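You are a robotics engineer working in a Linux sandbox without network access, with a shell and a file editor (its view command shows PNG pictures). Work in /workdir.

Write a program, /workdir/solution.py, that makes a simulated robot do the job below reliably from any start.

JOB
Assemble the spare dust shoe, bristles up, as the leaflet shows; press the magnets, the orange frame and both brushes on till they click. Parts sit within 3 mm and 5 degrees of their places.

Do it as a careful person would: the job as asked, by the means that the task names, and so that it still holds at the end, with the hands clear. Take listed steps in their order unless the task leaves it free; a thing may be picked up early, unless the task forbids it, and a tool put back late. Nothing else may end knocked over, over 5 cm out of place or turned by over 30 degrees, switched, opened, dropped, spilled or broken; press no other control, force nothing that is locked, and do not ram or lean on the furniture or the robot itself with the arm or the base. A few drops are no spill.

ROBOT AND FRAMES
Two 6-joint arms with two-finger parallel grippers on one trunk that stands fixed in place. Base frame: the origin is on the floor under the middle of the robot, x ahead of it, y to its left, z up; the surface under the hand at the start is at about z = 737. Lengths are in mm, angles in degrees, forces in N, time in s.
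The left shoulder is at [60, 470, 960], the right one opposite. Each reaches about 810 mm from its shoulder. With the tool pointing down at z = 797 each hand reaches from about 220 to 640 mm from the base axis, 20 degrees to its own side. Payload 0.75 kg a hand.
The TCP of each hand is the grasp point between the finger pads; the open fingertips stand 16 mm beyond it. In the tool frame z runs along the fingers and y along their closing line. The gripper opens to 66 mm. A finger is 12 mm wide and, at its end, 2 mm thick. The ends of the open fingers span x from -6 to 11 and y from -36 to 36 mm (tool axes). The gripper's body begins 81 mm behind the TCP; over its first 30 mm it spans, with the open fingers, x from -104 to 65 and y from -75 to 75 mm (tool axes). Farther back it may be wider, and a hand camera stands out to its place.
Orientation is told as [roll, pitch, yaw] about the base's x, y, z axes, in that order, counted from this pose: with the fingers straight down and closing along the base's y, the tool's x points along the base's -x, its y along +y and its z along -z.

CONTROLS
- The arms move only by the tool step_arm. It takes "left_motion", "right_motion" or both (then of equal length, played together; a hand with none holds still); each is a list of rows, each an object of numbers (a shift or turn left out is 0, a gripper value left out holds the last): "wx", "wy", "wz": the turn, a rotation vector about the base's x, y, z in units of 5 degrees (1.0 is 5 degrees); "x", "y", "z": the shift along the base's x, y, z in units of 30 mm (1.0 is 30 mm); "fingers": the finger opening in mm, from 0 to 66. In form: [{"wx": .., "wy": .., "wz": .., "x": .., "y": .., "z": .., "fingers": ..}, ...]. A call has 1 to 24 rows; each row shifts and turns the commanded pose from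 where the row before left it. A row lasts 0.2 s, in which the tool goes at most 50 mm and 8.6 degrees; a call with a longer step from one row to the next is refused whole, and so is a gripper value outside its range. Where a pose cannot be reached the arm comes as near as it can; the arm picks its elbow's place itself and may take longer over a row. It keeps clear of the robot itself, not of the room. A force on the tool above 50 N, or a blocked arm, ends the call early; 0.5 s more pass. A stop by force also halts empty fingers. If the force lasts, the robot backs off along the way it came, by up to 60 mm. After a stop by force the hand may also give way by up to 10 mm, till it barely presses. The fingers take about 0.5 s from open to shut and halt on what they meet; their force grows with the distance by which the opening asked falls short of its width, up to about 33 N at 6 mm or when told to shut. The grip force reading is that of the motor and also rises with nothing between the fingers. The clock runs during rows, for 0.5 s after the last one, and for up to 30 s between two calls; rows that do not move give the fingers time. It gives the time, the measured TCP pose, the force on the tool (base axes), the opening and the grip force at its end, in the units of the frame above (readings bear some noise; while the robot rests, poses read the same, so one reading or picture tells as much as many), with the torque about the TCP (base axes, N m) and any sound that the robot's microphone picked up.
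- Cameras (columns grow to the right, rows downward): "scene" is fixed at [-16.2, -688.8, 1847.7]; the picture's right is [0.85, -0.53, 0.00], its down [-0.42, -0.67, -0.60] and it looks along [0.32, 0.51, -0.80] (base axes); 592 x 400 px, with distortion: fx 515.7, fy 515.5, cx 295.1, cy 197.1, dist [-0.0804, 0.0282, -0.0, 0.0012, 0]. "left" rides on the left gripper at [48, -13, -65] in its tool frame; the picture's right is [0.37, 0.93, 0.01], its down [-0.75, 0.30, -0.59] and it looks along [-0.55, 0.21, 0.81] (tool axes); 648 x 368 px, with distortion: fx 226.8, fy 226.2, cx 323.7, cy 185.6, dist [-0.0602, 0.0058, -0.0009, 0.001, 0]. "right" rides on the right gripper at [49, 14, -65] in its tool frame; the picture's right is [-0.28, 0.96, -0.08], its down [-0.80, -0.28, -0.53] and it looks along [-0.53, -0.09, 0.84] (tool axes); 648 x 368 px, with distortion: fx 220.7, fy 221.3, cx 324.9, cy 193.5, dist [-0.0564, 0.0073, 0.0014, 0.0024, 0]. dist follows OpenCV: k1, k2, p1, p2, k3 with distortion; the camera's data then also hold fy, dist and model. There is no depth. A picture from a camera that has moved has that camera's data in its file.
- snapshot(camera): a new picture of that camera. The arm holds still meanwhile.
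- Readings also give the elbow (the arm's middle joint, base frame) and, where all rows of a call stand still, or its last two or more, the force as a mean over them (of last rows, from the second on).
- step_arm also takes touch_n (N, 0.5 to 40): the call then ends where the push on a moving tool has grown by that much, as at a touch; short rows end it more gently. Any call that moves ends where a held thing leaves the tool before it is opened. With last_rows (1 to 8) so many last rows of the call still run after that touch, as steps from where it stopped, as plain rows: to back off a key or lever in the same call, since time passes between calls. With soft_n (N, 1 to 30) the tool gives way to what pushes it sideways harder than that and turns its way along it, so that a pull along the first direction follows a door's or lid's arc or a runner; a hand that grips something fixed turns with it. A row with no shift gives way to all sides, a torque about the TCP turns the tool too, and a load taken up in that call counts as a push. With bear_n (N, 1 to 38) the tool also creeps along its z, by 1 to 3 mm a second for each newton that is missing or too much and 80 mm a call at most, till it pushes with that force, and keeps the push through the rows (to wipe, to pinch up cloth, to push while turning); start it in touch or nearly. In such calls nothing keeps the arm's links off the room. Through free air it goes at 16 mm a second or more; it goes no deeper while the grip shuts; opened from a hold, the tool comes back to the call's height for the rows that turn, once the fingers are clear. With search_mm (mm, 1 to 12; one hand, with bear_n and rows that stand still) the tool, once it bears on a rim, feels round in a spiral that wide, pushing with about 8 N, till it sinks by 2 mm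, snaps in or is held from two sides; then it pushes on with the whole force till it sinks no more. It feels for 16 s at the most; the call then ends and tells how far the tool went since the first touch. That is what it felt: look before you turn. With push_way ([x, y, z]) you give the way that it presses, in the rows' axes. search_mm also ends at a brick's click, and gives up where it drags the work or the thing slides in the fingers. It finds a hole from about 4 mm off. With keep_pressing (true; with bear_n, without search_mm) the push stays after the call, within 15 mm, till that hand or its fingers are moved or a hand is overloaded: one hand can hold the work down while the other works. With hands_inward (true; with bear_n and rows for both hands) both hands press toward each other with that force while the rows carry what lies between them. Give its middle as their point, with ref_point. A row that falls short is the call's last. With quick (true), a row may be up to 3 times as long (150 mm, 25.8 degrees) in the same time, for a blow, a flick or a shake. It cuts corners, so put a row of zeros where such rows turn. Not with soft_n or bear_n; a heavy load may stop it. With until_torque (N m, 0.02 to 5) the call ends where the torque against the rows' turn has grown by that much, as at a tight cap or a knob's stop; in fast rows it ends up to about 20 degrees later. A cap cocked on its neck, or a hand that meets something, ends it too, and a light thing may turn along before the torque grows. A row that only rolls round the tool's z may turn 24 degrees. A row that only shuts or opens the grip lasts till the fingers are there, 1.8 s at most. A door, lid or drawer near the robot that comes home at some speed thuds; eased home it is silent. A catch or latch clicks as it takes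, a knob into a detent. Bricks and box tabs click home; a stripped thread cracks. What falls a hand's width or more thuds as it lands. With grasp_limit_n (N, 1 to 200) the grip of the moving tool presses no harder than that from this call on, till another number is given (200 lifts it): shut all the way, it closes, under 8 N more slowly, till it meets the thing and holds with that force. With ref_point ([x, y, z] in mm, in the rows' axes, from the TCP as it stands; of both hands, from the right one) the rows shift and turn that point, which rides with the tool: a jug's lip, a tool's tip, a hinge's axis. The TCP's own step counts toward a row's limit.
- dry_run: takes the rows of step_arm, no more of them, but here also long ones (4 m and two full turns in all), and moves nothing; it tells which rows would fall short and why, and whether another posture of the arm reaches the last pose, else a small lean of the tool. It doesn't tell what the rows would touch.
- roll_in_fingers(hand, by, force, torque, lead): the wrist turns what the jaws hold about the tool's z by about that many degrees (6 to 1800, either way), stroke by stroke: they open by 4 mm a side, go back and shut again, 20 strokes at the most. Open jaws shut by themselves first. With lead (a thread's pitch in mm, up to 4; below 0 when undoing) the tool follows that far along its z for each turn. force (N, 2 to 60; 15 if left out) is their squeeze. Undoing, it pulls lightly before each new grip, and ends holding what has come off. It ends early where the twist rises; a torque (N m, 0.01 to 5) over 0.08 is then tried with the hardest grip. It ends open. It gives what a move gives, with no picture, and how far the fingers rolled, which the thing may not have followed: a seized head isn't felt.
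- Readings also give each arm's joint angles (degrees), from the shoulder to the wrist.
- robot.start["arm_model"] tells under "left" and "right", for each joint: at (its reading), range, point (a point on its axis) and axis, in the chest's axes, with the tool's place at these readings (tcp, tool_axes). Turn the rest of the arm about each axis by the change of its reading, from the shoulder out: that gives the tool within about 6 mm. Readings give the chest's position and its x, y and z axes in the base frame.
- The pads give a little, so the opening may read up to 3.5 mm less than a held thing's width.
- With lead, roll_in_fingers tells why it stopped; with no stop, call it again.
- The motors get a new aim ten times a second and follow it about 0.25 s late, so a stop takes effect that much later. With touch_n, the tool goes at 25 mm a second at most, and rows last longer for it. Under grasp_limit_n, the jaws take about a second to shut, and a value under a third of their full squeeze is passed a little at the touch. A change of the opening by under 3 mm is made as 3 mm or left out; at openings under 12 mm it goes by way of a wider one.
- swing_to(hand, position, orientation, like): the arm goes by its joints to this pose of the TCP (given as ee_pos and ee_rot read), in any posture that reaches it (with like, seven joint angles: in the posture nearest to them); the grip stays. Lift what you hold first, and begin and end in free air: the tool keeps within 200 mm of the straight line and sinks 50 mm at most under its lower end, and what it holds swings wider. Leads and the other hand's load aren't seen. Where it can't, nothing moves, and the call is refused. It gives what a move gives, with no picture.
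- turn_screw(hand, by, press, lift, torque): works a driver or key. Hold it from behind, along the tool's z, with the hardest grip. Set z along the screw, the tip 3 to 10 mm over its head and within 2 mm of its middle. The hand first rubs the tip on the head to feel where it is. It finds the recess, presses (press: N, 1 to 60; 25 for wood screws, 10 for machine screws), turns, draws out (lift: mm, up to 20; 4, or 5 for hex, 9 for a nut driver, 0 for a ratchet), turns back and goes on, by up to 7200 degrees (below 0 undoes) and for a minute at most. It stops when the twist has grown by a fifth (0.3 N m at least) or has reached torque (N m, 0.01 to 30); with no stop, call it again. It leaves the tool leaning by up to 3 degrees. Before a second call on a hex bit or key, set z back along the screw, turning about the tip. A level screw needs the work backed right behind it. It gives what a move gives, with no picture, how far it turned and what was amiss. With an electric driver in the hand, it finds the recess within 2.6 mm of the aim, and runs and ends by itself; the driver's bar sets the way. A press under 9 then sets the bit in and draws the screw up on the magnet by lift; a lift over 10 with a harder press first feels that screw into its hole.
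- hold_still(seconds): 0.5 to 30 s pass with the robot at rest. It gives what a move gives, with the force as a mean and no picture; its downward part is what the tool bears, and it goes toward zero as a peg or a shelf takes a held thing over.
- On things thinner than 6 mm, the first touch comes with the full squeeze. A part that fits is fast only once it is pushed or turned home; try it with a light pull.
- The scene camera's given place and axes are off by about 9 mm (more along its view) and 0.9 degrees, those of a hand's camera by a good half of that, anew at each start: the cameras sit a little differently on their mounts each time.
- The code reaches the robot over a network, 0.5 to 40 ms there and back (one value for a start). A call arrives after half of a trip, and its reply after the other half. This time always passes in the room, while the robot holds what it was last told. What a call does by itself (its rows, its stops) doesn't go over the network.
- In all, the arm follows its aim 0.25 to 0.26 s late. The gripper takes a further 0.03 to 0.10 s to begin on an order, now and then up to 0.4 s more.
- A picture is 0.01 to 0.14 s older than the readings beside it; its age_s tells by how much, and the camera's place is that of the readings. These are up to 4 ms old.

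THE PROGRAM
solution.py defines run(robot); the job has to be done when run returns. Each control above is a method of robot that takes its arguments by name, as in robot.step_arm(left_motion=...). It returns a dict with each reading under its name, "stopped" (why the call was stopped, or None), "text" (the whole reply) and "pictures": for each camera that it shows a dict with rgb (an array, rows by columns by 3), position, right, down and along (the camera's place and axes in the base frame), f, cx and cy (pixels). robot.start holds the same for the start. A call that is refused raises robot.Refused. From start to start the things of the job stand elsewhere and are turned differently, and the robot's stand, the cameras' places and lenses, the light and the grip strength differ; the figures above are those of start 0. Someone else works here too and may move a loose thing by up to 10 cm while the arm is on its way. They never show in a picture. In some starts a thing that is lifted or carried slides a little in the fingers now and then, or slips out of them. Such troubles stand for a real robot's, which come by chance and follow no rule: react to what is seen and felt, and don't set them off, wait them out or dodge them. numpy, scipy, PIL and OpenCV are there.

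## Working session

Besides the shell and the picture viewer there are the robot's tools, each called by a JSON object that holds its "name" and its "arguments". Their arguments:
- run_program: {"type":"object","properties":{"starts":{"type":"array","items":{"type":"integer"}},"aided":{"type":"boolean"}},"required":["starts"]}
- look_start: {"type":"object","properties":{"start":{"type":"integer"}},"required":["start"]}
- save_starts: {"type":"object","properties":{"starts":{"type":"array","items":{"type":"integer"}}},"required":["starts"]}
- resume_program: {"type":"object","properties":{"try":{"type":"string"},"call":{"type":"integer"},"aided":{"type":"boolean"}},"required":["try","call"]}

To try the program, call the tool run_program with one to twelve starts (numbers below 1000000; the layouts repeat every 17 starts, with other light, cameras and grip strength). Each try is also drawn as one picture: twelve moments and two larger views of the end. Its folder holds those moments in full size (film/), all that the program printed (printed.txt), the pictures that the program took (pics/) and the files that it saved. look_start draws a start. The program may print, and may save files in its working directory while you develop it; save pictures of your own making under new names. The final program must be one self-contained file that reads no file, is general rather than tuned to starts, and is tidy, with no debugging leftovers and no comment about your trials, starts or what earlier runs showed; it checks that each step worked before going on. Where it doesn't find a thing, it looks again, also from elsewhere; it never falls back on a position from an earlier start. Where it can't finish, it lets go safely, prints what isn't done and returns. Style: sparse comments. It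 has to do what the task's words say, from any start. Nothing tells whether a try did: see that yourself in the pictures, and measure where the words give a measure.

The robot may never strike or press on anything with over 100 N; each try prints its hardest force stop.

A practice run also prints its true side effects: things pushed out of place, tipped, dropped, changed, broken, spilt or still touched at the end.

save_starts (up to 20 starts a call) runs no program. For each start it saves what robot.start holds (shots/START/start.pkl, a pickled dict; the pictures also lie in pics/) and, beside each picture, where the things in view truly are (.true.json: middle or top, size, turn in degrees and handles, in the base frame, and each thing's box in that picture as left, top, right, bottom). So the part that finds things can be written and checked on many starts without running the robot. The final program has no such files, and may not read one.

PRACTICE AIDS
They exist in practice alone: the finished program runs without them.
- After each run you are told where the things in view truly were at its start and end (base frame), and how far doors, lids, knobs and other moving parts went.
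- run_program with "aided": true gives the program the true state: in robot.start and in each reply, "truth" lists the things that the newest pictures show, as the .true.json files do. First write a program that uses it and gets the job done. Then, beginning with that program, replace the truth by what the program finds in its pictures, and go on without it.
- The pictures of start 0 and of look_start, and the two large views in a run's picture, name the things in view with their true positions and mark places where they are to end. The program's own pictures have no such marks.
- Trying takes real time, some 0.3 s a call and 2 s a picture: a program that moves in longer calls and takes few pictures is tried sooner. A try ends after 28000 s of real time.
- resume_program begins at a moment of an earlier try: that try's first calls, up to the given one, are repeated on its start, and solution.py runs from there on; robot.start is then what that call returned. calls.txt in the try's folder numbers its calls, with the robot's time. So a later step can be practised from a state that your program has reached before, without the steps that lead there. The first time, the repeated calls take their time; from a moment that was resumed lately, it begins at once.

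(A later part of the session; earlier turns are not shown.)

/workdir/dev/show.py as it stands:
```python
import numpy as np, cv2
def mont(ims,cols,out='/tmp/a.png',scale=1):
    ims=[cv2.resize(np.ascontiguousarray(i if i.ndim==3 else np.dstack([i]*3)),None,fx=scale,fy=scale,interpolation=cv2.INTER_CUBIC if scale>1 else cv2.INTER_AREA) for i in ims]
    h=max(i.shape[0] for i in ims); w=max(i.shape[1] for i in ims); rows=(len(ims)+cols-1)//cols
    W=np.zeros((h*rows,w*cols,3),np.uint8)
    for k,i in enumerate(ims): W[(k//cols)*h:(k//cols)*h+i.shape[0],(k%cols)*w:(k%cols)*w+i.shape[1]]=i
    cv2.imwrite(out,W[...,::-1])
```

```bash
cd /workdir && cat src/5_bench.py
```

```text
# ---------------------------------------------------------------- the bench

HOVER, ROOM = 75.0, 14.0
PLATFORM_EDGE, PLATFORM_TOP = 212.0, 838.0


def box(x0, x1, y, z0, z1):
    """Points on the skin of a box that lies evenly about y = 0."""
    axes = [np.linspace(a, b, int((b - a) / 22) + 2) for a, b in ((x0, x1), (-y, y), (z0, z1))]
    return np.array([p for p in itertools.product(*axes) if p[0] in (x0, x1) or abs(p[1]) == y or p[2] == z1])


HAND_SKIN = np.vstack([box(-30, 30, 75, -105, -65), box(-104, -40, 22, -135, -93), box(40, 66, 30, -85, -55),
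                       box(-38, 38, 38, -225, -150)[::2]])


def finger_edges(opening):
    back = np.array([0, 6, 14, 26, 42, 62.0])
    x0, x1, y0, y1 = Fingers(opening).section(back)
    return np.vstack([np.c_[x, side * y, TIP[2] - back] for x in (x0, x1) for y in (y0, y1) for side in (1, -1)])


def on_map(chart, points):
    cells = np.rint((points[..., :2] - GRID[0, 0]) / CELL).astype(int)
    return chart[cells[..., 0].clip(0, chart.shape[0] - 1), cells[..., 1].clip(0, chart.shape[1] - 1)]


class Bench:
    """The table, the kit on it and whatever else stands there."""

    def __init__(self, level, scale):
        self.level, self.scale = level, scale
        self.body = Part('body', Body(), scale)
        self.frame = Part('frame', Frame(), scale, seat=(0, 0, 16))
        self.brushes = [Part('wide brush', Brush(45, 1), scale, seat=(0, 0, 26)),
                        Part('narrow brush', Brush(47, -1), scale, seat=(0, 0, 26))]
        self.inserts = [Part('collar', Collar(), scale, seat=(0, 0, 4)),
                        Part('grille', Grille(), scale, seat=(SPAN, 0, 10))]
        self.magnets = [Part(name, LyingMagnet(), scale, seat=(*socket, 10))
                        for name, socket in zip(('first magnet', 'second magnet'), SOCKETS)]
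        self.parts = [self.body, self.frame, *self.brushes, *self.inserts, *self.magnets]
        self.shoe = [self.body]
        self.fixed = np.zeros(GRID.shape[:2], np.float32)
        self.bare = np.ones(GRID.shape[:2], np.uint8)

    def others(self, part):
        return [other for other in self.parts if other is not part and other.pose is not None]

    @property
    def anchor(self):
        """The part by which the shoe is best seen."""
        return self.frame if self.frame in self.shoe else self.body

    def loose(self):
        return [part for part in self.parts if part not in self.shoe]

    def under(self, part):
        return self.shoe if part.pose[2, 3] > self.level + 2 else []

    def place(self, part, T):
        """Sets a part's pose; the parts of the shoe go together."""
        for member in self.shoe if part in self.shoe else [part]:
            member.pose = None if T is None else T @ inv(part.seat) @ member.seat

    def footprint(self, part):
        """The distance of each cell of the map from a part."""
        return part.distance(np.dstack([GRID, np.full(GRID.shape[:2], part.pose[2, 3] + 4)]))

    def chart(self, views):
        """Maps the free table, and the height of all that is no part, from where the table shows."""
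        def shows(images, z):
            plans = [view.plan(image, self.level + z) for view, image in zip(views, images)]
            return np.any([(value > 0.7) & (weight > 0.08) for value, weight in plans], 0).astype(np.uint8)

        images = [cv2.erode(view.colours['table'].astype(np.float32), np.ones((3, 3))) for view in views]
        patches = cv2.findContours(cv2.morphologyEx(shows(images, 0), cv2.MORPH_OPEN, disc(9)),
                                   cv2.RETR_EXTERNAL, cv2.CHAIN_APPROX_SIMPLE)[0]
        table = cv2.fillConvexPoly(np.zeros(GRID.shape[:2], np.uint8), cv2.convexHull(max(patches, key=cv2.contourArea)), 1)
        for (view, image), part in itertools.product(zip(views, images), self.others(None)):
            pixels = view.project(apply(part.pose, part.volume(3)))
            mask = np.zeros_like(image)
            mask[tuple(np.rint(pixels[view.inside(pixels, 0)]).astype(int).T[::-1])] = 1
            np.maximum(image, cv2.dilate(mask, disc(6 + 12 * view.focal[0] / norm(part.place - view.eye))), out=image)
        height = np.full(table.shape, 290.0)
        for z in (90, 70, 56, 44, 34, 26, 18, 10, 0):
            height[shows(images, z) > 0] = z
        self.bare = cv2.morphologyEx(table * (height == 0), cv2.MORPH_OPEN, disc(6))
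        depth = cv2.distanceTransform(1 - self.bare, cv2.DIST_L2, 3) * CELL
        behind = np.cumsum(cv2.erode(table, disc(24)), 0) > 0
        self.fixed = (np.minimum(height, 30 + 2.2 * depth) * behind).astype(np.float32)
        self.fixed[GRID[..., 0] < PLATFORM_EDGE] = PLATFORM_TOP - self.level

    def guesses(self, views, part, region=True):
        """Where a part may lie in these views, best first, each with a mark from 0 to 1."""
        others, found = self.others(part), []
        allowed = cv2.morphologyEx(self.bare, cv2.MORPH_CLOSE, disc(30)) * region
        for other in others:
            allowed = allowed * (self.footprint(other) > 3)
        level = self.level + part.seat[2, 3] * (part in self.shoe)
        for score, T in candidates(views, part, level, 6, allowed):
            loose = spread(5, 0.5, 0.1, 10 if part.shape.symmetry == 1 else 40)
            match = Match(views, part.at(T), loose, others, radii=(5, 4, 2.5, 2.5, 1.5))
            points = apply(match.pose, part.volume(4))
            if all((other.distance(points) < 0).mean() < 0.15 for other in others):
                found.append((score * match.share, flat(*match.pose[:2, 3], level, yaw_of(match.pose))))
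        return sorted(found, key=lambda guess: -guess[0])

    def track(self, view, part, off=6.0):
        """Updates a part that lies about where it was; returns the match, or None if it is not seen there."""
        shape, others = part.shape, self.others(part)
        steps = np.linspace(-off, off, 2 * int(off / 1.2) + 1)
        yaws = {1: np.linspace(-off, off, 5), 2: np.arange(-7, 8) * min(2 * off, 12)}.get(shape.symmetry, [0])
        starts = []
        for yaw in yaws:
            turned = twisted(part.pose, np.r_[0, 0, 0, 0, 0, yaw * DEG], part.middle)
            poses = shift(*np.array(list(itertools.product(steps, steps))).T, 0) @ turned
            scores = contrast(view, part.at(turned), poses, others, reach=2.0)
            starts.append((scores.max(), poses[scores.argmax()]))
        doubt = spread(off / 2, 0.02, 0.01, max(yaws[-1] / 2, 0.01))
        match = max((Match([view], part, doubt, others, start=start, radii=(4, 2.5, 1.5))
                     for start in (part.pose, max(starts, key=lambda item: item[0])[1])), key=lambda m: m.share)
        if match.share < 0.55 or match.count <= (25 if shape.symmetry == 1 else 10):
            return None
        self.place(part, twisted(part.pose, gap(part.pose, match.pose, part.middle) * [1, 1, 0, 0, 0, 1], part.middle))
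        if isinstance(shape, Grille):
            part.pose = along_spokes(view, part)
        return match

    def surprise(self, view):
        """What has changed, if the view shows the table in a part's place or a thing on the free table."""
        table = (view.colours['table'] * view.open_pixels).astype(np.float32)
        for part in self.others(None):
            if part.shape.colour != 'metal' and norm(part.place - view.eye) < 320:
                points = apply(part.pose, part.volume(2.5))
                pixels = view.project(points[part.distance(points) < -1.2][None, ::3])
                if np.mean(view.sample(pixels, table) * view.inside(pixels)) > 0.35:
                    return f'the {part.name} has moved'
        thing, weight = view.plan(view.colours['thing'], self.level)
        new = (thing > 0.8) & (weight > 0.5) & (cv2.erode(self.bare, disc(12)) > 0)
        cells = np.c_[GRID[new], np.full(new.sum(), self.level + 1)]
        rays = cells[:, None] + (view.eye - cells)[:, None] * np.linspace(0, 1, 50)[:, None]
        new[new] = headroom(cv2.dilate(self.skyline(), disc(12)), rays) > 0
        new = cv2.morphologyEx(new.astype(np.uint8), cv2.MORPH_OPEN, disc(6))
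        return 'something stands on the free table' if new.sum() > 50 else None

    def skyline(self, skipped=()):
        """The height of everything but the skipped parts."""
        heights = self.fixed.copy()
        for part in self.others(None):
            if part not in skipped:
                top = part.pose[2, 3] - self.level + getattr(part.shape, 'top', part.shape.height) * part.scale
                heights = np.maximum(heights, np.float32(top) * (self.footprint(part) < 1.5))
        return heights + np.float32(self.level)

    def spots(self, part, count, region=True, skipped=()):
        """Poses with room for a part in a region of the table."""
        skipped = [other for other in self.parts if other.name == part.name or other in skipped]
        free = self.bare * region * (self.skyline(skipped) < self.level + 1)
        room = cv2.distanceTransform(free.astype(np.uint8), cv2.DIST_L2, 5) * CELL
        if room.max() <= ROOM:
            raise Failed(f'no room for the {part.name}')
        points = part.volume(6)
        cells = RANDOM.choice(GRID[room > ROOM], 12000)
        poses = flat(*cells.T, self.level, RANDOM.uniform(-np.pi, np.pi, len(cells))) @ shift(-part.middle[0], 0, 0)
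        return poses[on_map(room, apply(poses, points[points[:, 2] < 1][::2])).min(1) > ROOM][:count]


def around(point, radius):
    return norm(GRID - point[:2]) < radius


def headroom(chart, points):
    return (points[..., 2] - on_map(chart, points)).min(-1)


class Grips:
    """The ways to hold a part, as tool poses in its frame, leaning about the closing line."""

    def __init__(self, bench, part, grips=None, leans=(0, -12, 12, -24, 24, -36, 36), margin=16):
        rows = itertools.product(part.shape.grips if grips is None else grips, (0, np.pi), leans)
        x, y, z, across, width, half_turn, lean = np.array([(*grip, a, b * DEG) for grip, a, b in rows]).T
        self.poses = (flat(x * part.scale, y * part.scale, z * part.scale, across + half_turn - np.pi / 2)
                      @ shift(3 * np.sin(lean), 0, 4.9 * np.abs(np.sin(lean))) @ turn('y', -lean) @ DOWN @ shift(*-TIP))
        self.bench, self.lean, self.width = bench, np.abs(lean), width * part.scale
        self.strain = 0.025 * np.hypot(x - part.shape.middle[0], y)
        self.fingers = np.array([finger_edges(min(w + margin, WIDE_OPEN)) for w in self.width])

    def costs(self, arm, poses, skipped, only=True):
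        """How awkward each grip is with the part at each pose; infinite where the hand does not get there."""
        tools = np.asarray(poses)[:, None] @ self.poses
        q = arm.solve(tools)
        fits = in_range(q, 3 * DEG) & in_range(arm.solve(raised(tools, HOVER)), 1 * DEG) & only
        skyline = self.bench.skyline(skipped[:1])
        skin = apply(tools[fits], HAND_SKIN)
        fingers = apply(tools[fits], self.fingers[np.nonzero(fits)[1]])
        clear = ((headroom(cv2.dilate(skyline, disc(15)), skin) > 7)
                 & (headroom(cv2.dilate(self.bench.skyline(skipped), disc(6)), fingers) > 0))
        cost = np.full(fits.shape, np.inf)
        crowded = sum(0.4 * ramp(headroom(cv2.dilate(skyline, disc(room)), skin), 12, 0) for room in (30, 54))
        cost[fits] = np.where(clear, crowded, np.inf)
        return (cost + 0.5 * ramp(q[..., 2], 62 * DEG, 39 * DEG) + 0.5 * ramp(q[..., 4], 35 * DEG, 17 * DEG)
                + 0.2 * ramp(np.abs(q[..., 5]), 90 * DEG, 170 * DEG) + 0.3 * np.abs(q[..., 3]))
```

```bash
cd /workdir && cat src/6_hands.py src/7_handling.py
```

```text
# ---------------------------------------------------------------- looking and moving

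TABLE_GUESS = 740.0


class Changed(Failed):
    """The bench no longer looks as mapped."""


def cheapest(costs):
    return np.unravel_index(costs.argmin(), costs.shape)


class Hands:
    """Both arms at the bench; one works while the other waits beside its shoulder."""

    def __init__(self, robot):
        self.robot = robot
        self.arms = [Arm(robot, 'left'), Arm(robot, 'right')]
        self.bench = Bench(TABLE_GUESS, 0.97)
        self.working, self.wary = None, True

    def look(self, arm):
        arm.read(self.robot.hold_still(seconds=0.5))
        return View(arm, self.robot.snapshot(camera=arm.side)['pictures'][arm.side])

    def watch(self, arm, part=None, off=6.0):
        """Looks whether all is as mapped, and brings one part's pose up to date; True if that was seen."""
        view = self.look(arm)
        match = part and self.bench.track(view, part, off)
        change = self.wary and self.bench.surprise(view)
        if change:
            raise Changed(change)
        return bool(match)

    def costs(self, grips, poses, skipped, only=(True, True)):
        """By arm, pose and grip; a little chance keeps a second try from repeating the first."""
        costs = np.array([grips.costs(arm, poses, skipped, use) for arm, use in zip(self.arms, only)])
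        return costs + RANDOM.uniform(0, 0.15, (2, 1, len(grips.poses)))

    def route(self, arm, stations):
        """Joint positions through these stations, lifted over what is in the way; None if that fails."""
        skin = [HAND_SKIN, finger_edges(WIDE_OPEN), finger_edges(0)]
        if arm.load:
            skin.append(apply(arm.load.pose, arm.load.volume(8)))
        skyline = cv2.dilate(self.bench.skyline(), disc(18))
        path = []
        for a, b in zip(stations, stations[1:]):
            count = int(np.abs((b - a) / np.array([4, 4, 5, 8, 6, 8])).max() / DEG) + 2
            path += [a + (b - a) * (k + 1) / count for k in range(count)]
        tools = np.array([forward(arm.shoulder, q + arm.offsets)[0] for q in path])
        lifts = np.clip(22 - headroom(skyline, apply(tools, np.vstack(skin))), 0, None)
        lifts = maximum_filter1d(lifts, 3)
        path = arm.solve(np.array([raised(arm.pose, lifts[0]), *raised(tools, lifts), tools[-1]]))
        return path if lifts.max() < 90 and in_range(path, -5 * DEG).all() else None

    def go(self, arm, goal):
        """Takes a hand through free air to a pose."""
        if self.working not in (None, arm):
            self.park(self.working)
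        self.working = arm
        ends = [arm.joints, arm.solve(goal)]
        drawn_in = [np.r_[q[0], np.array([5, 88, 0, 87]) * DEG, q[5]] for q in ends]
        for stations in (ends, [ends[0], *drawn_in, ends[1]]):
            path = self.route(arm, stations)
            if path is not None:
                return arm.follow(path, fingers=None if arm.load else WIDE_OPEN)
        raise Failed(f'no free way for the {arm.side} hand')

    def park(self, arm):
        self.working = None
        self.go(arm, shift(300, arm.shoulder[1], 1020) @ DOWN)
        self.working = None

    def overview(self, arm):
        y, yaw = (230, -15) if arm.side == 'left' else (-120, 15)
        views = []
        for x, z, pitch in ((250, 980, 0), (370, 980, 0), (480, 950, -18)):
            self.go(arm, shift(x, y, z) @ turn('y', pitch * DEG) @ turn('z', yaw * DEG) @ DOWN)
            views.append(self.look(arm))
        return views

    def look_round(self, arm, target):
        """Views of a point from postures that differ in every joint."""
        views, sign = [], 1 if arm.side == 'left' else -1
        bearing = np.arctan2(*(target - arm.shoulder)[1::-1])
        for reach, swing, spin, height in ((400, 0, 0, 330), (540, -14, -70, 390), (540, 8, 60, 390), (545, 0, 150, 350)):
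            wrist = apply(flat(*arm.shoulder[:2], target[2], bearing + sign * swing * DEG), [reach, 0, height])
            sight = (target - wrist) / norm(target - wrist)
            axis = np.cross(sight, UP)
            lean = pose(rot(axis / norm(axis) * np.arccos(-sight[2])), wrist + HAND * sight)
            goal = lean @ turn('z', bearing + sign * spin * DEG) @ DOWN
            if in_range(arm.solve(goal)):
                self.go(arm, goal)
                views.append(self.look(arm))
        return views

    def survey(self):
        """Calibrates both arms on the body and the frame; returns the views taken."""
        marks = [self.bench.body, self.bench.frame]
        views, mounts, sightings = [], {}, []

        def note(new):
            views.extend(new)
            for view, part in itertools.product(new, marks):
                match = sighting(view, part, TABLE_GUESS)
                if match:
                    sightings.append((view, part, match))

        for arm in self.arms:
            self.park(arm)
        for arm in self.arms:
            new = self.overview(arm)
            information = find_mount(new).information
            mounts[arm] = arm.mount, np.linalg.cholesky(information).T
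            tones = []
            for view in new:
                view.locate()
                tone, weight = view.plan(greyness(cv2.blur(view.rgb, (3, 3))), TABLE_GUESS)
                tones.append(tone[(weight > 0.1) & (np.abs(GRID - [420, 110]) < [110, 270]).all(-1)])
            arm.table_tone = np.median(np.concatenate(tones))
            note(new)
        target = np.mean([part.at(T).place for part in marks for _, T in candidates(views, part, TABLE_GUESS, 1)], 0)
        for arm in self.arms[::-1]:
            note(self.look_round(arm, target))
        level, scale, _ = calibrate(mounts, sightings, TABLE_GUESS)
        self.bench = Bench(level, scale)
        for view in views:
            view.locate()
        return views

    def close_look(self, place, distance):
        """A view of a place on the bench from near by, or None."""
        mark = Part('mark', Magnet(), T=shift(*place[:2], max(place[2], self.bench.level + 10)))
        grips = Grips(self.bench, mark, wall_grips(0, 0, range(0, 180, 15), 0, 50), np.arange(-48, 49, 12))
        grips.poses = grips.poses @ shift(0, 0, -distance)
        costs = self.costs(grips, [mark.pose], [])[:, 0] + 1.5 * grips.lean
        for cost, arm in zip(costs, self.arms):
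            sights = (grips.poses @ arm.mount)[:, None, :3, 3] * np.linspace(0.1, 1, 40)[:, None]
            cost += 2 * (headroom(cv2.dilate(self.bench.skyline(), disc(9)), mark.pose[:3, 3] + sights) < 0)
            cost += 0.3 * (arm is not self.working) + 5 * bool(arm.load)
        k, index = cheapest(costs)
        if not np.isfinite(costs[k, index]):
            return None
        self.go(self.arms[k], mark.pose @ grips.poses[index])
        return self.look(self.arms[k])

    def confirm(self, part, T, views):
        """Looks closely whether a part lies near a pose; if so, it is placed there."""
        bench, place = self.bench, part.at(T).place
        view = self.close_look(place, 105 if part.shape.symmetry == 1 else 65)
        if view is None:
            return False
        views.append(view)
        found = []
        for part.shape in forms(part):
            for guess in [T] + [guess for _, guess in bench.guesses([view], part, around(place, 25))[:2]]:
                bench.place(part, guess)
                match = bench.track(view, part)
                if match and match.share > 0.6:
                    found.append((match.share, part.shape, part.pose))
        _, part.shape, T = max(found, key=lambda item: item[0], default=(0, part.shape, None))
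        bench.place(part, T)
        return T is not None

    def blind_spot(self, views, avoided):
        """The place where the most table is yet to be seen."""
        bench = self.bench
        plans = [view.plan(view.colours['table'], bench.level) for view in views]
        unseen = ramp(np.max([(table > 0.7) * weight for table, weight in plans], 0), 1.0, 0.0)
        unseen *= cv2.morphologyEx(bench.bare, cv2.MORPH_CLOSE, disc(30))
        for part in bench.others(None):
            unseen *= bench.footprint(part) > 5
        unseen = cv2.blur(unseen ** 3, (7, 7))
        for place in avoided:
            unseen *= ~around(place, 60)
        return np.r_[GRID[cheapest(-unseen)], bench.level]

    def find(self, part, views, last=None):
        """Looks for a part where it was, then where the views suggest, then where they showed nothing."""
        if last is not None and self.confirm(part, last, views):
            return
        refuted, searched = [], []
        for _ in range(16):
            guesses = [(mark, part.shape, T) for part.shape in forms(part) for mark, T in self.bench.guesses(views, part)
                       if sum(norm(part.at(T).place[:2] - place[:2]) < 15 for place in refuted) < 1 + (mark > 0.3)]
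            mark, part.shape, T = max(guesses, key=lambda guess: guess[0], default=(0, part.shape, None))
            if mark > (0.2 if len(refuted) <= len(searched) + 1 else 0.35):
                if self.confirm(part, T, views):
                    return
                refuted.append(part.at(T).place)
            else:
                searched.append(self.blind_spot(views, searched))
                views += filter(None, [self.close_look(searched[-1], 110)])
        raise Failed(f'the {part.name} is not to be found')

    def lay_out(self):
        """Calibrates, finds the kit and maps the table."""
        views = self.survey()
        bench = self.bench
        for part in bench.parts:
            part.pose = next((T for mark, T in bench.guesses(views, part) if mark > 0.15), None)
        bench.chart(views)
        for part in bench.parts:
            self.find(part, views, part.pose)
        bench.chart(views)

    def take_stock(self):
        """Looks the whole bench over and finds what has moved; True if anything had."""
        bench, held = self.bench, [arm.load.name for arm in self.arms if arm.load]
        views = [view for arm in sorted(self.arms, key=lambda arm: arm is not self.working) for view in self.overview(arm)]
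        doubtful = {part: part.pose for part in [bench.anchor, *bench.loose()] if part.name not in held and (
            part.pose is None or Match(views, part, spread(0.7, 0.3, 0.1, 0.5), bench.others(part), radii=(1.5,)).share < 0.5)}
        for part in doubtful:
            bench.place(part, None)
        for part, last in doubtful.items():
            self.find(part, views, last)
        return any(last is None or norm(part.at(last).place - part.place) > 8 for part, last in doubtful.items())


def forms(part):
    return [Magnet(), LyingMagnet()] if isinstance(part.shape, (Magnet, LyingMagnet)) else [part.shape]


# ---------------------------------------------------------------- handling

REGRIP_COST = 1.2
LEANING_REACH = 720.0
TIPPING_TURN = 80 * DEG


class Handling(Hands):
    """Picking parts up and putting them down."""

    def pick(self, arm, part, grips, index):
        grip, width = grips.poses[index], grips.width[index]
        round_part, planned = part.shape.symmetry == np.inf, yaw_of(part.pose)

        def goal():
            return part.pose @ turn('z', (planned - yaw_of(part.pose)) * round_part) @ grip

        self.go(arm, raised(goal(), HOVER - 40) @ shift(0, 0, -40))
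        if not self.watch(arm, part) or abs(wrap(yaw_of(part.pose) - planned)) > 25 * DEG:
            raise Failed(f'the {part.name} is not where it was')
        arm.line(raised(goal(), part.shape.height + 10 - apply(grip, TIP)[2]), fingers=width + 16)
        self.watch(arm, part, 3)
        arm.line(raised(goal(), 8))
        arm.settle(goal(), within=1.3)
        arm.fingers(0)
        if abs(arm.opening - width + 1) > (2.2 if part.shape.colour == 'metal' else 5):
            self.release(arm, width)
            raise Failed(f'the fingers missed the {part.name}')
        held = inv(arm.pose) @ part.pose
        held[1, 3] -= apply(inv(arm.pose) @ goal(), TIP)[1]
        arm.load, arm.load_width = part.at(held), arm.opening
        self.bench.place(part, None)
        self.measure_load(self.look(arm))
        arm.line(raised(arm.pose, HOVER))
        self.feel_load(arm)

    def feel_load(self, arm):
        if arm.opening < arm.load_width - max(3.5, 0.4 * arm.load_width):
            name, arm.load = arm.load.name, None
            raise Failed(f'the {name} slipped out')

    def measure_load(self, view):
        """Updates how the load sits in the fingers, where it shows beside them."""
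        arm, load = view.arm, view.load[0]
        self.feel_load(arm)
        if load.shape.colour == 'metal':
            return
        axes = np.kron(np.eye(2), view.tool[:3, :3])

        def fitted(slide, radii):
            doubt = np.diag(np.square([slide, 0.5, slide, 1 * DEG, 2 * slide * DEG, 2 * DEG]))
            return Match([view], load, axes @ doubt @ axes.T, point=apply(inv(arm.load.pose), TIP), radii=radii)

        match = fitted(0.5, (4, 2.5, 1.5))
        if match.share < 0.7:
            match = max(match, fitted(3, (12, 8, 5, 2.5, 1.5)), fitted(5, (25, 18, 12, 8, 5, 2.5, 1.5)),
                        key=lambda other: other.share + 0.15 * (other is match))
        if match.share > 0.55 and match.count > 12:
            arm.load.pose = inv(view.tool) @ match.pose

    def release(self, arm, width):
        arm.load = None
        arm.fingers(width + 12)
        arm.line(raised(arm.pose, HOVER))

    def put(self, arm, part, place):
        self.go(arm, raised(place @ inv(arm.load.pose), HOVER))
        self.watch(arm)
        arm.line(raised(place @ inv(arm.load.pose), 20))
        self.measure_load(self.look(arm))
        goal = place @ inv(arm.load.pose)
        arm.line(raised(goal, 8))
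        arm.line(raised(goal, -0.7), pace=3, free=False)
        self.feel_load(arm)
        part.shape = arm.load.shape
        self.bench.place(part, place)
        self.release(arm, arm.load_width + 4)

    def relocate(self, part, spots, extra, limit=np.inf):
        """Moves a part to the cheapest of these spots; False if none comes under the limit."""
        grips = Grips(self.bench, part)
        taking = self.costs(grips, [part.pose], [part]) + 0.5 * grips.lean + grips.strain
        costs = taking + self.costs(grips, spots, [part], np.isfinite(taking)) + np.reshape(extra, (-1, 1))
        if not costs.min(initial=np.inf) < limit:
            return False
        k, spot, index = cheapest(costs)
        self.pick(self.arms[k], part, grips, index)
        self.put(self.arms[k], part, spots[spot])
        return True

    def set_aside(self, part, region):
        """Moves a part to a region of the table, if it can be near the arm that works on the shoe."""
        spots = self.bench.spots(part, 400, region)
        shoulder = min((arm.shoulder for arm in self.arms), key=lambda point: norm(point - self.bench.body.place))
        return self.relocate(part, spots, 1.5 * ramp(norm((apply(spots, part.middle) - shoulder)[:, :2]), 500, 720))

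    def make_room(self, part):
        """Moves away the neighbour that is most in the way."""
        distance = self.bench.footprint(part)
        nearness = {other: distance[self.bench.footprint(other) < 3].min() - other.shape.height
                    for other in self.bench.loose() if other.name != part.name and other.pose is not None}
        for other in sorted(nearness, key=nearness.get):
            if nearness[other] < 50 and self.set_aside(other, distance > 55 + other.shape.height):
                return
        raise Failed(f'the hands cannot get at the {part.name}')

    def fetch(self, part, grips, using):
        """Picks a part up with a grip that suits its use (costs by arm and grip), regripping if need be."""
        within_reach = around(self.arms[cheapest(using)[0]].shoulder, LEANING_REACH + part.middle[0])
        for _ in range(5):
            direct = self.costs(grips, [part.pose], [part, *self.bench.under(part)])[:, 0] + using
            if direct.min() > using.min() + REGRIP_COST:
                spots = self.bench.spots(part, 400, within_reach)
                later = (self.costs(grips, spots, [part], using < using.min() + 2.5) + using[:, None]).min((0, 2))
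                usable = np.isfinite(later)
                if self.relocate(part, spots[usable], later[usable] + REGRIP_COST, direct.min()):
                    continue
            if np.isfinite(direct.min()):
                k, index = cheapest(direct)
                self.pick(self.arms[k], part, grips, index)
                return k, index
            self.make_room(part)
        raise Failed(f'no way to take the {part.name}')

    def stand(self, magnet, next_grips, next_use):
        """Takes a lying magnet with the hand leaning one way and sets it upright leaning the other."""
        grips = Grips(self.bench, magnet, magnet.shape.grips[:1], (-44, -39, -34, 34, 39, 44))
        ahead = np.sign(grips.poses[:, 0, 2])
        grips.poses = shift(-2.5 * ahead, 0, 0) @ grips.poses
        upright = Part(magnet.name, Magnet(), magnet.scale)
        spots = self.bench.spots(upright, 400)
        costs = np.full((2, len(spots), len(ahead)), np.inf)
        turns = {}
        for sign in (1, -1):
            turns[sign] = shift(0, 0, 8.3 * magnet.scale) @ turn('y', sign * TIPPING_TURN) @ shift(*-magnet.middle)
            costs = np.minimum(costs, self.costs(grips, spots @ turns[sign], [magnet], [ahead == sign] * 2))
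        onward = self.costs(next_grips, spots, [magnet], next_use < next_use.min() + 0.5) + next_use[:, None]
        costs += np.minimum(onward.min((0, 2)) - next_use.min(), 2.5)[:, None]
        costs += 0.5 * (grips.poses[:, 2, 0] < 0)
        if not np.isfinite(costs.min()):
            raise Failed(f'no place to stand the {magnet.name}')
        k, index = self.fetch(magnet, grips, costs.min(1))
        arm = self.arms[k]
        arm.load = upright.at(arm.load.pose @ inv(turns[ahead[index]]))
        self.put(arm, magnet, spots[costs[k, :, index].argmin()])
```

```bash
cd /workdir && cat src/8_job.py dev/dbg.py dev/*.sh
```

```text
# ---------------------------------------------------------------- the job

PECK = 4.5
SEARCH = np.vstack([np.zeros((2, 2)), *(circle(0, 0, radius, count)[0][np.arange(count) * step % count]
                                        for radius, count, step in ((1.1, 5, 2), (2.2, 9, 4)))])
PRESS_FORCES = (8, 17, 24, 30, 35, 40)


class Job(Handling):

    def __init__(self, robot):
        super().__init__(robot)
        self.clicks_before = 0

    def clicks(self):
        return sum(arm.clicks for arm in self.arms)

    def awkwardness(self, poses):
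        """How hard it is to work on the shoe from straight above, at each of these poses."""
        bench = self.bench
        ends = apply(poses, np.array([[-47, 0, 0], [126, 0, 0], [46, 45, 0], [46, -45, 0]]) * bench.scale)
        room = on_map(cv2.distanceTransform((bench.fixed < 70).astype(np.uint8), cv2.DIST_L2, 5) * CELL, ends).min(1)
        costs = []
        for arm in self.arms:
            reach = norm((ends - arm.shoulder)[..., :2])
            fetching = sum(ramp(norm((part.place - arm.shoulder)[:2]), 570, 700) for part in bench.loose())
            costs.append(1.5 * ramp(reach.max(1), 510, 570) + 9 * ramp(reach.max(1), 570, 690)
                         + 3 * ramp(reach.min(1), 280, 200) + 0.3 * fetching)
        return np.min(costs, 0) + 4 * ramp(room, 115, 60)

    def place_body(self):
        """Brings the body within easy reach of one arm, clearing a place for it if need be."""
        bench, body = self.bench, self.bench.body
        burdens = {part: 1.5 if part is bench.frame else 0.9 for part in bench.loose()}
        points = body.volume(10)
        for _ in range(8):
            spots = bench.spots(body, 3000, skipped=bench.parts)
            blocked = {part: on_map(bench.footprint(part), apply(spots, points[points[:, 2] < 1])).min(1) < 24
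                       for part in burdens}
            clearing = sum(blocked[part] * burdens[part] for part in burdens)
            costs = self.awkwardness(spots) + clearing + REGRIP_COST
            if costs.min(initial=np.inf) >= self.awkwardness(body.pose[None])[0]:
                return
            best = costs.argmin()
            blocker = next((part for part in burdens if blocked[part][best]), None)
            if blocker:
                if not self.set_aside(blocker, bench.footprint(body.at(spots[best])) > 25):
                    burdens[blocker] = 20
            else:
                good = np.nonzero((clearing == 0) & (costs < costs[best] + 1))[0][:200]
                if not self.relocate(body, spots[good], 2 * costs[good]):
                    self.make_room(body)

    def ways_to_fit(self, part):
        """The grips for fitting a part, its equivalent seats, and the costs by arm, seat and grip."""
        bench, shape = self.bench, forms(part)[0]
        grips = Grips(bench, Part(part.name, shape, part.scale), shape.fitting_grips)
        seats = part.seat @ turn('z', np.arange(1 if shape.symmetry == 1 else 8) * 45 * DEG)
        costs = self.costs(grips, bench.body.pose @ seats, [part, *bench.shoe]) + 3 * grips.lean + grips.strain
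        if not np.isfinite(costs.min()):
            self.make_room(bench.body)
            return self.ways_to_fit(part)
        return grips, seats, costs

    def insert(self, arm, part, seats):
        """Feels the held part into its seat, pushes it down and lets go."""
        bench, shape = self.bench, part.shape
        tools = bench.body.pose @ seats[0] @ inv(arm.load.pose)
        seat = seats[0][np.argmin([norm(gap(tool, seats[1])[3:]) for tool in tools])]
        entry = shape.entry * part.scale
        away = -4 * getattr(shape, 'opens', 0) * bench.body.pose[:3, 0] * (bench.brushes[0] in bench.shoe)

        def goal(height):
            return raised(bench.body.pose @ seat @ inv(arm.load.pose), entry + height)

        def key_point():
            return apply(arm.load.pose, [SOCKETS[0, 0] * part.scale * (shape.symmetry == 1), 0, 0])

        def sight(off):
            view = self.look(arm)
            self.measure_load(view)
            seen = bench.track(view, bench.anchor, off)
            change = self.wary and not seen and bench.surprise(view)
            if change:
                raise Changed(change)

        def entered(target, trim):
            point = key_point()
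            arm.approach(twisted(target, trim, point), PECK, away)
            error = gap(arm.pose, target, point)
            trim += 0.4 * error * [1, 1, 0, 0, 0, 1]
            if 1.2 < error[2] < 3:
                arm.line(raised(arm.pose, -3), pace=2, free=False)
            return gap(arm.pose, target, point)[2] > 3 or self.clicks() > self.clicks_before

        self.clicks_before = self.clicks()
        self.go(arm, shift(*2 * away) @ goal(52))
        sight(6)
        for count, offset in enumerate(SEARCH):
            if count % 4 == 0:
                arm.line(shift(*1.5 * away) @ goal(16))
                sight(3)
                trim = arm.settle(goal(3), key_point(), away=away)
            if entered(shift(*offset, 0) @ goal(0), trim):
                break
        else:
            arm.line(shift(*away) @ goal(52))
            raise Failed(f'the {part.name} does not go in')
        arm.line(raised(arm.pose, gap(arm.pose, goal(-entry - 1), key_point())[2]), pace=3, free=False)
        arm.bear(8)
        arm.bear(0)
        bench.shoe.append(part)
        bench.place(bench.body, bench.body.pose)
        self.release(arm, arm.load_width)

    def press(self, part, spots):
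        """Presses on a fitted part until it clicks; returns how high above its seat it was felt."""
        bench, shape = self.bench, part.shape
        grips = Grips(bench, part, spots, np.arange(-30, 31, 6), margin=0)
        costs = self.costs(grips, [part.pose], [part, *bench.shoe])[:, 0] + 4 * grips.lean
        k, index = cheapest(costs)
        if not np.isfinite(costs[k, index]):
            raise Failed(f'no hand can press the {part.name}')
        arm, opening = self.arms[k], min(grips.width[index], WIDE_OPEN)
        self.go(arm, raised(part.pose @ grips.poses[index], 45))
        if not self.watch(arm, bench.anchor, 8):
            raise Failed('the shoe is not where it was')
        goal = part.pose @ grips.poses[index]
        arm.line(raised(goal, 14), fingers=opening)
        self.watch(arm, bench.anchor, 3)
        goal = part.pose @ grips.poses[index]

        def height():
            return gap(goal, arm.pose, TIP)[2]

        try:
            aimed = twisted(goal, arm.settle(raised(goal, 5), within=1.0), TIP)
            arm.approach(aimed, 3)
            for depth in np.arange(3, shape.give + 4, 3):
                if height() > 2 - depth:
                    break
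                arm.line(raised(goal, -depth - 3), free=False)
            else:
                return -np.inf
            for force in PRESS_FORCES if shape.clicks else PRESS_FORCES[:1]:
                if self.clicks() == self.clicks_before:
                    arm.bear(force)
            return height()
        finally:
            arm.bear(0)
            if shape.give:
                arm.fingers(arm.opening - 16)
            arm.line(raised(goal, 45))

    def fit(self, part):
        bench = self.bench
        if part not in bench.shoe:
            grips, seats, costs = self.ways_to_fit(part)
            if isinstance(part.shape, LyingMagnet):
                self.stand(part, grips, costs.min(1))
            k, index = self.fetch(part, grips, costs.min(1))
            planned = bench.body.pose @ seats[costs[k, :, index].argmin()] @ grips.poses[index]
            self.insert(self.arms[k], part, (seats, planned))
        for spots in part.shape.presses:
            if part.shape.clicks and self.clicks() > self.clicks_before:
                return
            height = self.press(part, spots)
            if self.clicks() > self.clicks_before if part.shape.clicks else abs(height) < 2.2:
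                return
        bench.shoe.remove(part)
        raise Failed(f'the {part.name} is not home')

    def recover(self, trouble):
        """Lifts the working hand, finds everything anew and sets down what the hand holds."""
        arm = self.working
        if arm:
            if arm.load:
                self.feel_load(arm)
            else:
                arm.fingers(arm.opening + 10)
            arm.line(raised(arm.pose, np.clip(self.bench.level + 100 - apply(arm.pose, TIP)[2], 1, HOVER + 10)))
        if not self.take_stock() and isinstance(trouble, Changed):
            self.wary = False
        for arm in self.arms:
            if arm.load:
                self.set_down(arm)

    def set_down(self, arm):
        part = next(part for part in self.bench.parts if part.name == arm.load.name)
        grips = Grips(self.bench, arm.load, [(0, 0, 0, 0, arm.load_width)], [0])
        grips.poses[:] = inv(arm.load.pose)
        spots = self.bench.spots(arm.load, 600)
        costs = grips.costs(arm, raised(spots, 3), [part])[:, 0]
        if not np.isfinite(costs.min(initial=np.inf)):
            raise Failed(f'no place to set the {part.name} down')
        self.put(arm, part, spots[costs.argmin()])

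    def persist(self, step, *arguments):
        """Does a step, trying again after each mishap."""
        trouble, self.wary = None, True
        for _ in range(9):
            try:
                if trouble:
                    self.recover(trouble)
                return step(*arguments)
            except Failed as failure:
                trouble = failure
                print(f'Trying again: {trouble}.')
        raise trouble

    def finish(self):
        """Lets go of anything held, low over the table, and takes both hands clear."""
        for arm in sorted(self.arms, key=lambda arm: arm is not self.working):
            try:
                if arm.load:
                    self.set_down(arm)
                self.park(arm)
            except (Failed, self.robot.Refused) as trouble:
                print(f'The {arm.side} hand is not clear: {trouble}.')


def run(robot):
    job, done = Job(robot), []
    try:
        job.lay_out()
        bench = job.bench
        job.persist(job.place_body)
        for part in [*bench.magnets, *bench.inserts, bench.frame, *bench.brushes]:
            job.persist(job.fit, part)
            done.append(part)
        print('The dust shoe is assembled.')
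    except (Failed, robot.Refused) as trouble:
        missing = ', '.join(part.name for part in job.bench.parts[1:] if part not in done)
        print(f'Stopped: {trouble}. Not fitted: {missing}.')
    job.finish()


# ---- development only: logging
import pickle as _pk, builtins as _b, zlib as _z, base64 as _b64, io as _io, traceback as _tb, time as _time
np.set_printoptions(precision=2, suppress=True, linewidth=200)
_LOG, _MOVES, _OUT = [], [], []
_U = np.array([1, 1, 1, DEG, DEG, DEG])
def _p(*a): _OUT.append(' '.join(str(x) for x in a))
def print(*a): _p('!!', *a); _b.print(*a)
def _wrap(cls, name):
    def deco(f):
        old = getattr(cls, name); setattr(cls, name, lambda self, *a, **k: f(old, self, *a, **k))
    return deco
@_wrap(Hands, 'look')
def _(old, self, arm):
    v = old(self, arm); v.index = len(_LOG)
    _LOG.append(dict(tag='', side=arm.side, joints=v.joints, opening=v.opening,
                     pic=dict(rgb=v.rgb.astype(np.uint8), f=v.focal[0], fy=v.focal[1], cx=v.centre[0], cy=v.centre[1], dist=v.lens),
                     cal=(arm.offsets, arm.mount, arm.table_tone, arm.shoulder), level=self.bench.level, scale=self.bench.scale,
                     parts=[(p.name, type(p.shape).__name__, p.pose) for p in self.bench.parts], shoe=[p.name for p in self.bench.shoe], maps=(self.bench.bare, self.bench.fixed),
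                     load=arm.load and (arm.load.name, type(arm.load.shape).__name__, arm.load.pose), call=self.robot.n))
    return v
@_wrap(Arm, 'read')
def _(old, self, reply):
    old(self, reply)
    for line in reply['text'].split('\n'):
        if not line.startswith(('stops so', 'time', 'left_', 'right_', 'chest', 'left joints', 'right joints')) and reply is not self.robot.start and line.strip():
            _p('   TEXT t=%.0f' % reply['time'], line[:130])
@_wrap(Bench, 'track')
def _(old, self, view, part, *a, **k):
    before = part.pose; m = old(self, view, part, *a, **k)
    _p('   track #%d' % view.index, part.name, type(part.shape).__name__[:5] * ('magnet' in part.name), 'LOST' if not m else '%s share %.2f n %d' % ((gap(before, part.pose, part.middle) / _U)[[0, 1, 5]], m.share, m.count))
    return m
@_wrap(Bench, 'surprise')
def _(old, self, view):
    r = old(self, view)
    if r: _p('   SURPRISE #%d' % view.index, r)
    return r
@_wrap(Arm, 'play')
def _(old, self, aims, *a, **k):
    try: return old(self, aims, *a, **k)
    finally: _MOVES.append(dict(side=self.side, aims=np.array(aims), aim=self.aim.copy(), q=self.joints.copy(), tau=self.jacobian(ORIGIN).T @ np.r_[self.force, self.torque] / 1000,
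                       lead=self.lead.copy(), heading=self.heading.copy(), view=len(_LOG), k=k, call=self.robot.n, opening=self.opening, T=self.pose, force=self.force))
@_wrap(Arm, 'settle')
def _(old, self, goal, point=TIP, *a, **k):
    n = len(_MOVES); self._pt = point; self._goal = goal; r = old(self, goal, point, *a, **k); _p('   settle x%d' % (len(_MOVES) - n), gap(goal, self.pose, point) / _U); return r
@_wrap(Arm, 'approach')
def _(old, self, goal, depth=0.0, *a, **k):
    old(self, goal, depth, *a, **k)
    if depth == PECK: _p('   peck', gap(raised(self._goal, -3), self.pose, self._pt) / _U, 'F %.0f' % self.force[2])
@_wrap(Arm, 'bear')
def _(old, self, f, *a, **k):
    old(self, f, *a, **k)
    if f: _p('   bear', f, gap(self._goal, self.pose, self._pt) / _U, 'F %.0f' % self.force[2], 'open', self.opening)
@_wrap(Handling, 'pick')
def _(old, self, arm, part, grips, index):
    _p('PICK', part.name, arm.side, 'at', part.place[:2].round(), 'grip', apply(grips.poses[index], TIP).round(), 'lean %.0f' % (grips.lean[index] / DEG), 'call', self.robot.n)
    try: old(self, arm, part, grips, index)
    finally: _p('   width %.1f closed %.1f lifted %.1f' % (grips.width[index], arm.load_width, arm.opening))
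@_wrap(Handling, 'put')
def _(old, self, arm, part, place):
    _p('PUT', part.name, part.at(place).place[:2].round(), '%.0f' % (yaw_of(place) / DEG)); return old(self, arm, part, place)
@_wrap(Handling, 'measure_load')
def _(old, self, view):
    T = view.arm.load.pose; r = old(self, view)
    if view.arm.load.shape.colour != 'metal': _p('   held #%d' % view.index, 'UNSEEN' if T is view.arm.load.pose else gap(T, view.arm.load.pose, apply(inv(T), TIP)) / _U)
    return r
@_wrap(Hands, 'confirm')
def _(old, self, part, T, *a):
    n = len(_OUT); r = old(self, part, T, *a); sh = [l.split('share')[1][:5] if 'share' in l else '-' for l in _OUT[n:] if 'track' in l]; _OUT[n:] = [l for l in _OUT[n:] if 'track' not in l]
    _p('CONFIRM #%d' % (len(_LOG) - 1), part.name, part.at(T).place[:2].round(), r, type(part.shape).__name__, *sh); return r
@_wrap(Hands, 'blind_spot')
def _(old, self, *a):
    r = old(self, *a); _p('SEARCH', r.round()); return r
@_wrap(Job, 'insert')
def _(old, self, arm, part, *a):
    _p('INSERT', part.name, 'call', self.robot.n); return old(self, arm, part, *a)
@_wrap(Job, 'press')
def _(old, self, part, spots):
    _p('PRESS', part.name, np.round(spots[0][0]), 'call', self.robot.n); r = old(self, part, spots); _p('   HEIGHT', np.round(r, 1)); return r
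@_wrap(Job, 'persist')
def _(old, self, step, *a):
    _checkpoint(self, a[0].name if a else 'body'); return old(self, step, *a)
@_wrap(Job, 'recover')
def _(old, self, *a):
    _checkpoint(self, 'recover'); return old(self, *a)
class _Counted:
    def __init__(s, r, n=0): s._r, s.n, s.start, s.Refused = r, n, r.start, r.Refused
    def __getattr__(s, k):
        f = getattr(s._r, k)
        def g(**kw):
            s.n += 1; r = f(**kw)
            if k == 'snapshot' and 'heard' in r['text']: _p('!! HEARD IN SNAPSHOT', r['text'])
            return r
        return g
class _P(_pk.Pickler):
    def persistent_id(s, o):
        if isinstance(o, _Counted): return 'ROBOT'
        if isinstance(o, View): return 'VIEW'
        if isinstance(o, type) and globals().get(o.__name__) is o and o.__module__ == Arm.__module__: return 'C' + o.__name__
def _checkpoint(H, name):
    f = _io.BytesIO(); _P(f).dump((H.robot.n, H)); open('cp_%d_%s.z' % (H.robot.n, name.replace(' ', '')), 'wb').write(_b64.b64encode(_z.compress(f.getvalue())))
    _p('CHECKPOINT', name, H.robot.n, 'level %.1f scale %.3f' % (H.bench.level, H.bench.scale) if name == 'body' else '')
def _restore(robot, data):
    class U(_pk.Unpickler):
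        def persistent_load(s, k): return robot if k == 'ROBOT' else None if k == 'VIEW' else globals()[k[1:]]
    robot.n, H = U(_io.BytesIO(_z.decompress(_b64.b64decode(data)))).load()
    return H
_run, _STATE = run, None
def _resumed(robot):
    job = _restore(robot, _STATE); bench = job.bench
    todo = [p for p in [*bench.magnets, *bench.inserts, bench.frame, *bench.brushes] if p not in bench.shoe]
    try:
        if _RECOVER:
            job.persist(job.recover, bench.body)
        if len(bench.shoe) == 1: job.persist(job.place_body)
        for part in todo[:_COUNT]: job.persist(job.fit, part)
    except Failed as t: print('Stopped', t)
    job.finish()
def run(robot):
    robot = _Counted(robot); t = _time.process_time()
    try: (_resumed if _STATE else _run)(robot)
    except Exception: print('CRASH', _tb.format_exc()[-900:])
    finally:
        _p('cpu', round(_time.process_time() - t))
        _pk.dump((dict(robot.start), _LOG), open('log.pkl', 'wb')); _pk.dump(_MOVES, open('moves.pkl', 'wb')); open('out.txt', 'w').write('\n'.join(_OUT) + '\n')
#!/bin/bash
for d in /workdir/runs/$1*; do echo "== $d"; python3 - $d/out.txt <<'P'
import sys,re
o=[]
for l in open(sys.argv[1]):
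    w=l.split()
    if l.startswith('CHECK'): o.append('\n['+' '.join(w[1:])+']')
    elif l.startswith('PICK'): o.append(re.sub(r'PICK (\w+).*(left|right) at (\[.*?\]).*lean (\d+).*',lambda m:'%s:%s%s/%s'%(m[1],m[2][0].upper(),re.sub(r'\. *',',',m[3]).replace(',]',']').replace(' ',''),m[4]),l.strip()))
    elif l.startswith('PUT'): o.append('put')
    elif l.startswith('CONFIRM') and 'False' in l: o.append('no('+w[1]+w[2]+')')
    elif l.startswith('SEARCH'): o.append('search')
    elif l.startswith('INSERT'): o.append('ins')
    elif l.startswith('PRESS'): o.append('press')
    elif not w: pass
    elif w[0]=='peck': o[-1]+='.'
    elif w[0]=='bear': o[-1]=re.sub(r'@\d+$','',o[-1])+'@'+w[1]
    elif w[0]=='HEIGHT': o.append('h'+w[1])
    elif w[0]=='TEXT': o.append('<'+' '.join(w[2:14]).replace('heard: ','')+'>')
    elif 'LOST' in l or 'UNSEEN' in l: o.append('('+w[0][0]+w[1]+')')
    elif w[0]=='SURPRISE': o.append(w[1])
    elif l.startswith(('!!','cpu')): o.append(l.strip())
print(' '.join(o))
P
done
#!/bin/bash
# build.sh [extra files appended after the library]
cd /workdir; cat src/[0-9]_*.py "$@" > solution.py; python3 -c "import ast;ast.parse(open('solution.py').read())"
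#!/bin/bash
# state.sh checkpoint-file [parts] : builds solution.py that goes on from the checkpoint
(echo -n "_STATE = '"; cat "$1"; echo "'"; echo "_COUNT = ${2:-9}"; echo "_RECOVER = 'recover' in '$1'") > /tmp/state.py
/workdir/dev/build.sh dev/dbg.py /tmp/state.py
```

```bash
cd /workdir && dev/brief.sh 020; cat dev/lib.py dev/see.py; ls runs | tail -8; ls runs/020_start12 | head -40
```

```text
== /workdir/runs/020_start10

[body 78 level 734.8 scale 0.925] 
[first magnet 78] first:R[389,-98]/0 put first:L[339,-36]/34 put first:L[402,435]/0 ins. <snap>@8 
[second magnet 153] second:R[340,-229]/0 put second:L[357,-60]/34 put second:L[378,324]/0 ins. <snap>@8 
[collar 231] collar:L[239,240]/24 (h#54) ins.@8 press@8 h1.1 
[grille 271] grille:R[258,-148]/12 ins..@8 press@8 h0.9 
[frame 317] frame:R[241,-9]/24 put frame:L[363,-42]/0 ins (t#75).@8 press@17 <snap>@24 h1.1 
[wide brush 382] wide:R[422,-161]/0 put wide:L[387,-39]/0 ins.@8 press@17 <snap>@24 h-16.2 
[narrow brush 450] narrow:L[353,264]/0 ins...@8 press (t#95) !! Trying again: the shoe is not where it was. 
[recover 486] press@8 <snap>@17 h-15.3 !! The dust shoe is assembled. cpu 54
== /workdir/runs/020_start12

[body 77 level 745.1 scale 0.985] wide:L[370,288]/0 put body:L[429,56]/0 put 
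[first magnet 123] first:L[478,200]/12 put first:L[366,-9]/44 put first:L[390,57]/0 ins <snap>.@8 
[second magnet 197] second:R[335,-164]/0 put second:R[462,-204]/44 put second:L[423,63]/0 ins... <snap>@8 
[collar 280] collar:L[439,380]/0 ins.@8 press@8 h1.5 
[grille 319] grille:L[294,-47]/0 ins.@8 press@8 h1.3 
[frame 363] frame:L[304,92]/0 ins (t#79) (t#80).@8 press@17 <snap>@24 h1.3 
[wide brush 405] wide:L[453,474]/0 (t#84) (h#85) ins (h#86)..@8 press@17 <snap>@24 h-15.5 
[narrow brush 456] narrow:R[401,-126]/0 put narrow:L[333,-39]/0 (h#97) ins (h#98) (h#99).... (h#100)..@8 press (t#101) !! Trying again: the shoe is not where it was. 
[recover 521] press (t#108) !! Trying again: the shoe is not where it was. 
[recover 546] press (t#115) !! Trying again: the shoe is not where it was. 
[recover 571] press (t#122) !! Trying again: the shoe is not where it was. 
[recover 596] press (t#129) !! Trying again: the shoe is not where it was. 
[recover 621] press (t#136) !! Trying again: the shoe is not where it was. 
[recover 646] press (t#143) !! Trying again: the shoe is not where it was. 
[recover 671] press (t#150) !! Trying again: the shoe is not where it was. 
[recover 696] press (t#157) !! Trying again: the shoe is not where it was. !! Stopped: the shoe is not where it was. Not fitted: narrow brush. cpu 56
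== /workdir/runs/020_start2

[body 77 level 734.9 scale 0.993] body:L[573,-5]/36 !! Trying again: the fingers missed the body. 
[recover 89] body:L[580,1]/24 put 
[first magnet 140] first:R[423,-209]/44 put first:L[399,105]/0 ins. <snap>@8 
[second magnet 195] second:L[348,14]/0 put second:L[360,204]/34 (t#52) put second:L[432,228]/0 ins. <snap>@8 
[collar 270] collar:L[469,124]/0 ins..@8 press@8 h1.2 
[grille 311] grille:R[398,-275]/24 put grille:L[372,108]/0 ins.@8 press@8 h1.1 
[frame 373] frame:L[424,-9]/12 ins (t#84).. <snap>@8 
[wide brush 403] wide:L[596,210]/0 (t#86) ins.@8 press@17 <snap>@24 h-14.0 
[narrow brush 452] narrow:R[554,-202]/12 put narrow:L[393,18]/0 (t#98) (h#99) ins (t#101).@8 press@8 <snap>@17 h-13.4 !! The dust shoe is assembled. cpu 52
import glob,sys,pickle,json
for _f in sorted(glob.glob('/workdir/src/[0-9]_*.py')): exec(compile(open(_f).read(),_f,'exec'))
from show import mont
np.set_printoptions(precision=2,suppress=True,linewidth=200)
class FakeRobot:
    def __init__(s,start): s.start=start
def overlay(view,parts,others=(),sc=2,crop=None,gamma=.75):
    im=cv2.resize((255*(view.rgb/255)**gamma).astype(np.uint8),None,fx=sc,fy=sc,interpolation=cv2.INTER_CUBIC)
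    for p in parts:
        e=view.edges_of(p,[o for o in others if o.name!=p.name])
        if not len(e[0]): continue
        px,n=view.across(p.pose,e); off=view.seek(px,n,p.shape.tone,1.5)
        for u,o in zip((px+.5)*sc-.5,off): cv2.circle(im,tuple(np.round(u*16).astype(int)),15,(0,255,0) if abs(o)<.8 else (255,0,255),-1,cv2.LINE_AA,4)
    if crop:
        u=((view.project(parts[0].place)+.5)*sc).clip(0,[648*sc,368*sc]).astype(int); im=np.pad(im,((crop,crop),(crop,crop),(0,0)))[u[1]:u[1]+2*crop,u[0]:u[0]+2*crop]
    return im
def load(path):
    start,log=pickle.load(open(path,'rb')); arms={h:Arm(FakeRobot(start),h) for h in('left','right')}; views=[]
    for l in log:
        a=arms[l['side']]; a.joints,a.opening=l['joints'],l['opening']; v=View(a,l['pic']); v.tag=l['tag']; views.append(v)
    return start,arms,views
S12=[0,2,3,5,6,7,10,12,13,14,15,16]
TRUTH=pickle.load(open('/workdir/dev/all_truth.pkl','rb'))
def shape_of(name,cls): return Brush(45,1) if name=='wide brush' else Brush(47,-1) if name=='narrow brush' else globals()[cls]()
def replay(run):
    path=glob.glob(f'/workdir/runs/{run}*/log.pkl')[0]; start,log=pickle.load(open(path,'rb')); views=[]
    start=pickle.load(open('/workdir/shots/0/start.pkl','rb'))
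    for i,l in enumerate(log):
        a=Arm(FakeRobot(start),l['side']); c=[m for m in log[i:] if m['side']==l['side'] and np.any(m['cal'][0])]; c=c[0] if c else l
        a.offsets,a.mount,a.table_tone,a.shoulder=c['cal']; a.joints,a.opening=l['joints'],l['opening']
        if l['load']: a.load=Part(l['load'][0],shape_of(*l['load'][:2]),l['scale'],l['load'][2])
        v=View(a,l['pic']); v.index=i; v.level,v.scale=c['level'],c['scale']
        v.parts={n:Part(n,shape_of(n,cl),c['scale'],T) for n,cl,T in (l['parts'] or c['parts']) if T is not None}
        if a.load: v.parts[a.load.name]=a.load.at(v.tool@a.load.pose)
        views.append(v)
    return views
# see.py run cols scale crop  idx[:part] ...
from lib import *
vs=replay(sys.argv[1]); cols,sc,crop=int(sys.argv[2]),float(sys.argv[3]),int(sys.argv[4]); ims=[]
for a in sys.argv[5:]:
    i,*n=a.split(':'); v=vs[int(i)]; ps=[p for k in n for m,p in v.parts.items() if m.startswith(k.lstrip('-').replace('_',' '))]
    if n and n[0][0]=='-':
        class N: 
            middle=ps[0].shape.middle
            def outline(s,e): return (np.zeros((0,3)),)*3
        ps=[Part('x',N(),ps[0].scale,ps[0].pose)]
    im=np.ascontiguousarray(overlay(v,ps,list(v.parts.values()),sc,crop if ps else None)[::-1,::-1]); cv2.putText(im,i,(4,16),0,.55,(255,255,0),2); ims.append(im)
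mont(ims,cols)
015_start12
016_start12
017_start12
018_start12
019_start12
020_start10
020_start12
020_start2
calls.txt
cp_123_firstmagnet.z
cp_197_secondmagnet.z
cp_280_collar.z
cp_319_grille.z
cp_363_frame.z
cp_405_widebrush.z
cp_456_narrowbrush.z
cp_521_recover.z
cp_546_recover.z
cp_571_recover.z
cp_596_recover.z
cp_621_recover.z
cp_646_recover.z
cp_671_recover.z
cp_696_recover.z
cp_77_body.z
film
film.png
log.pkl
moves.pkl
out.txt
pics
printed.txt
solution.py
```

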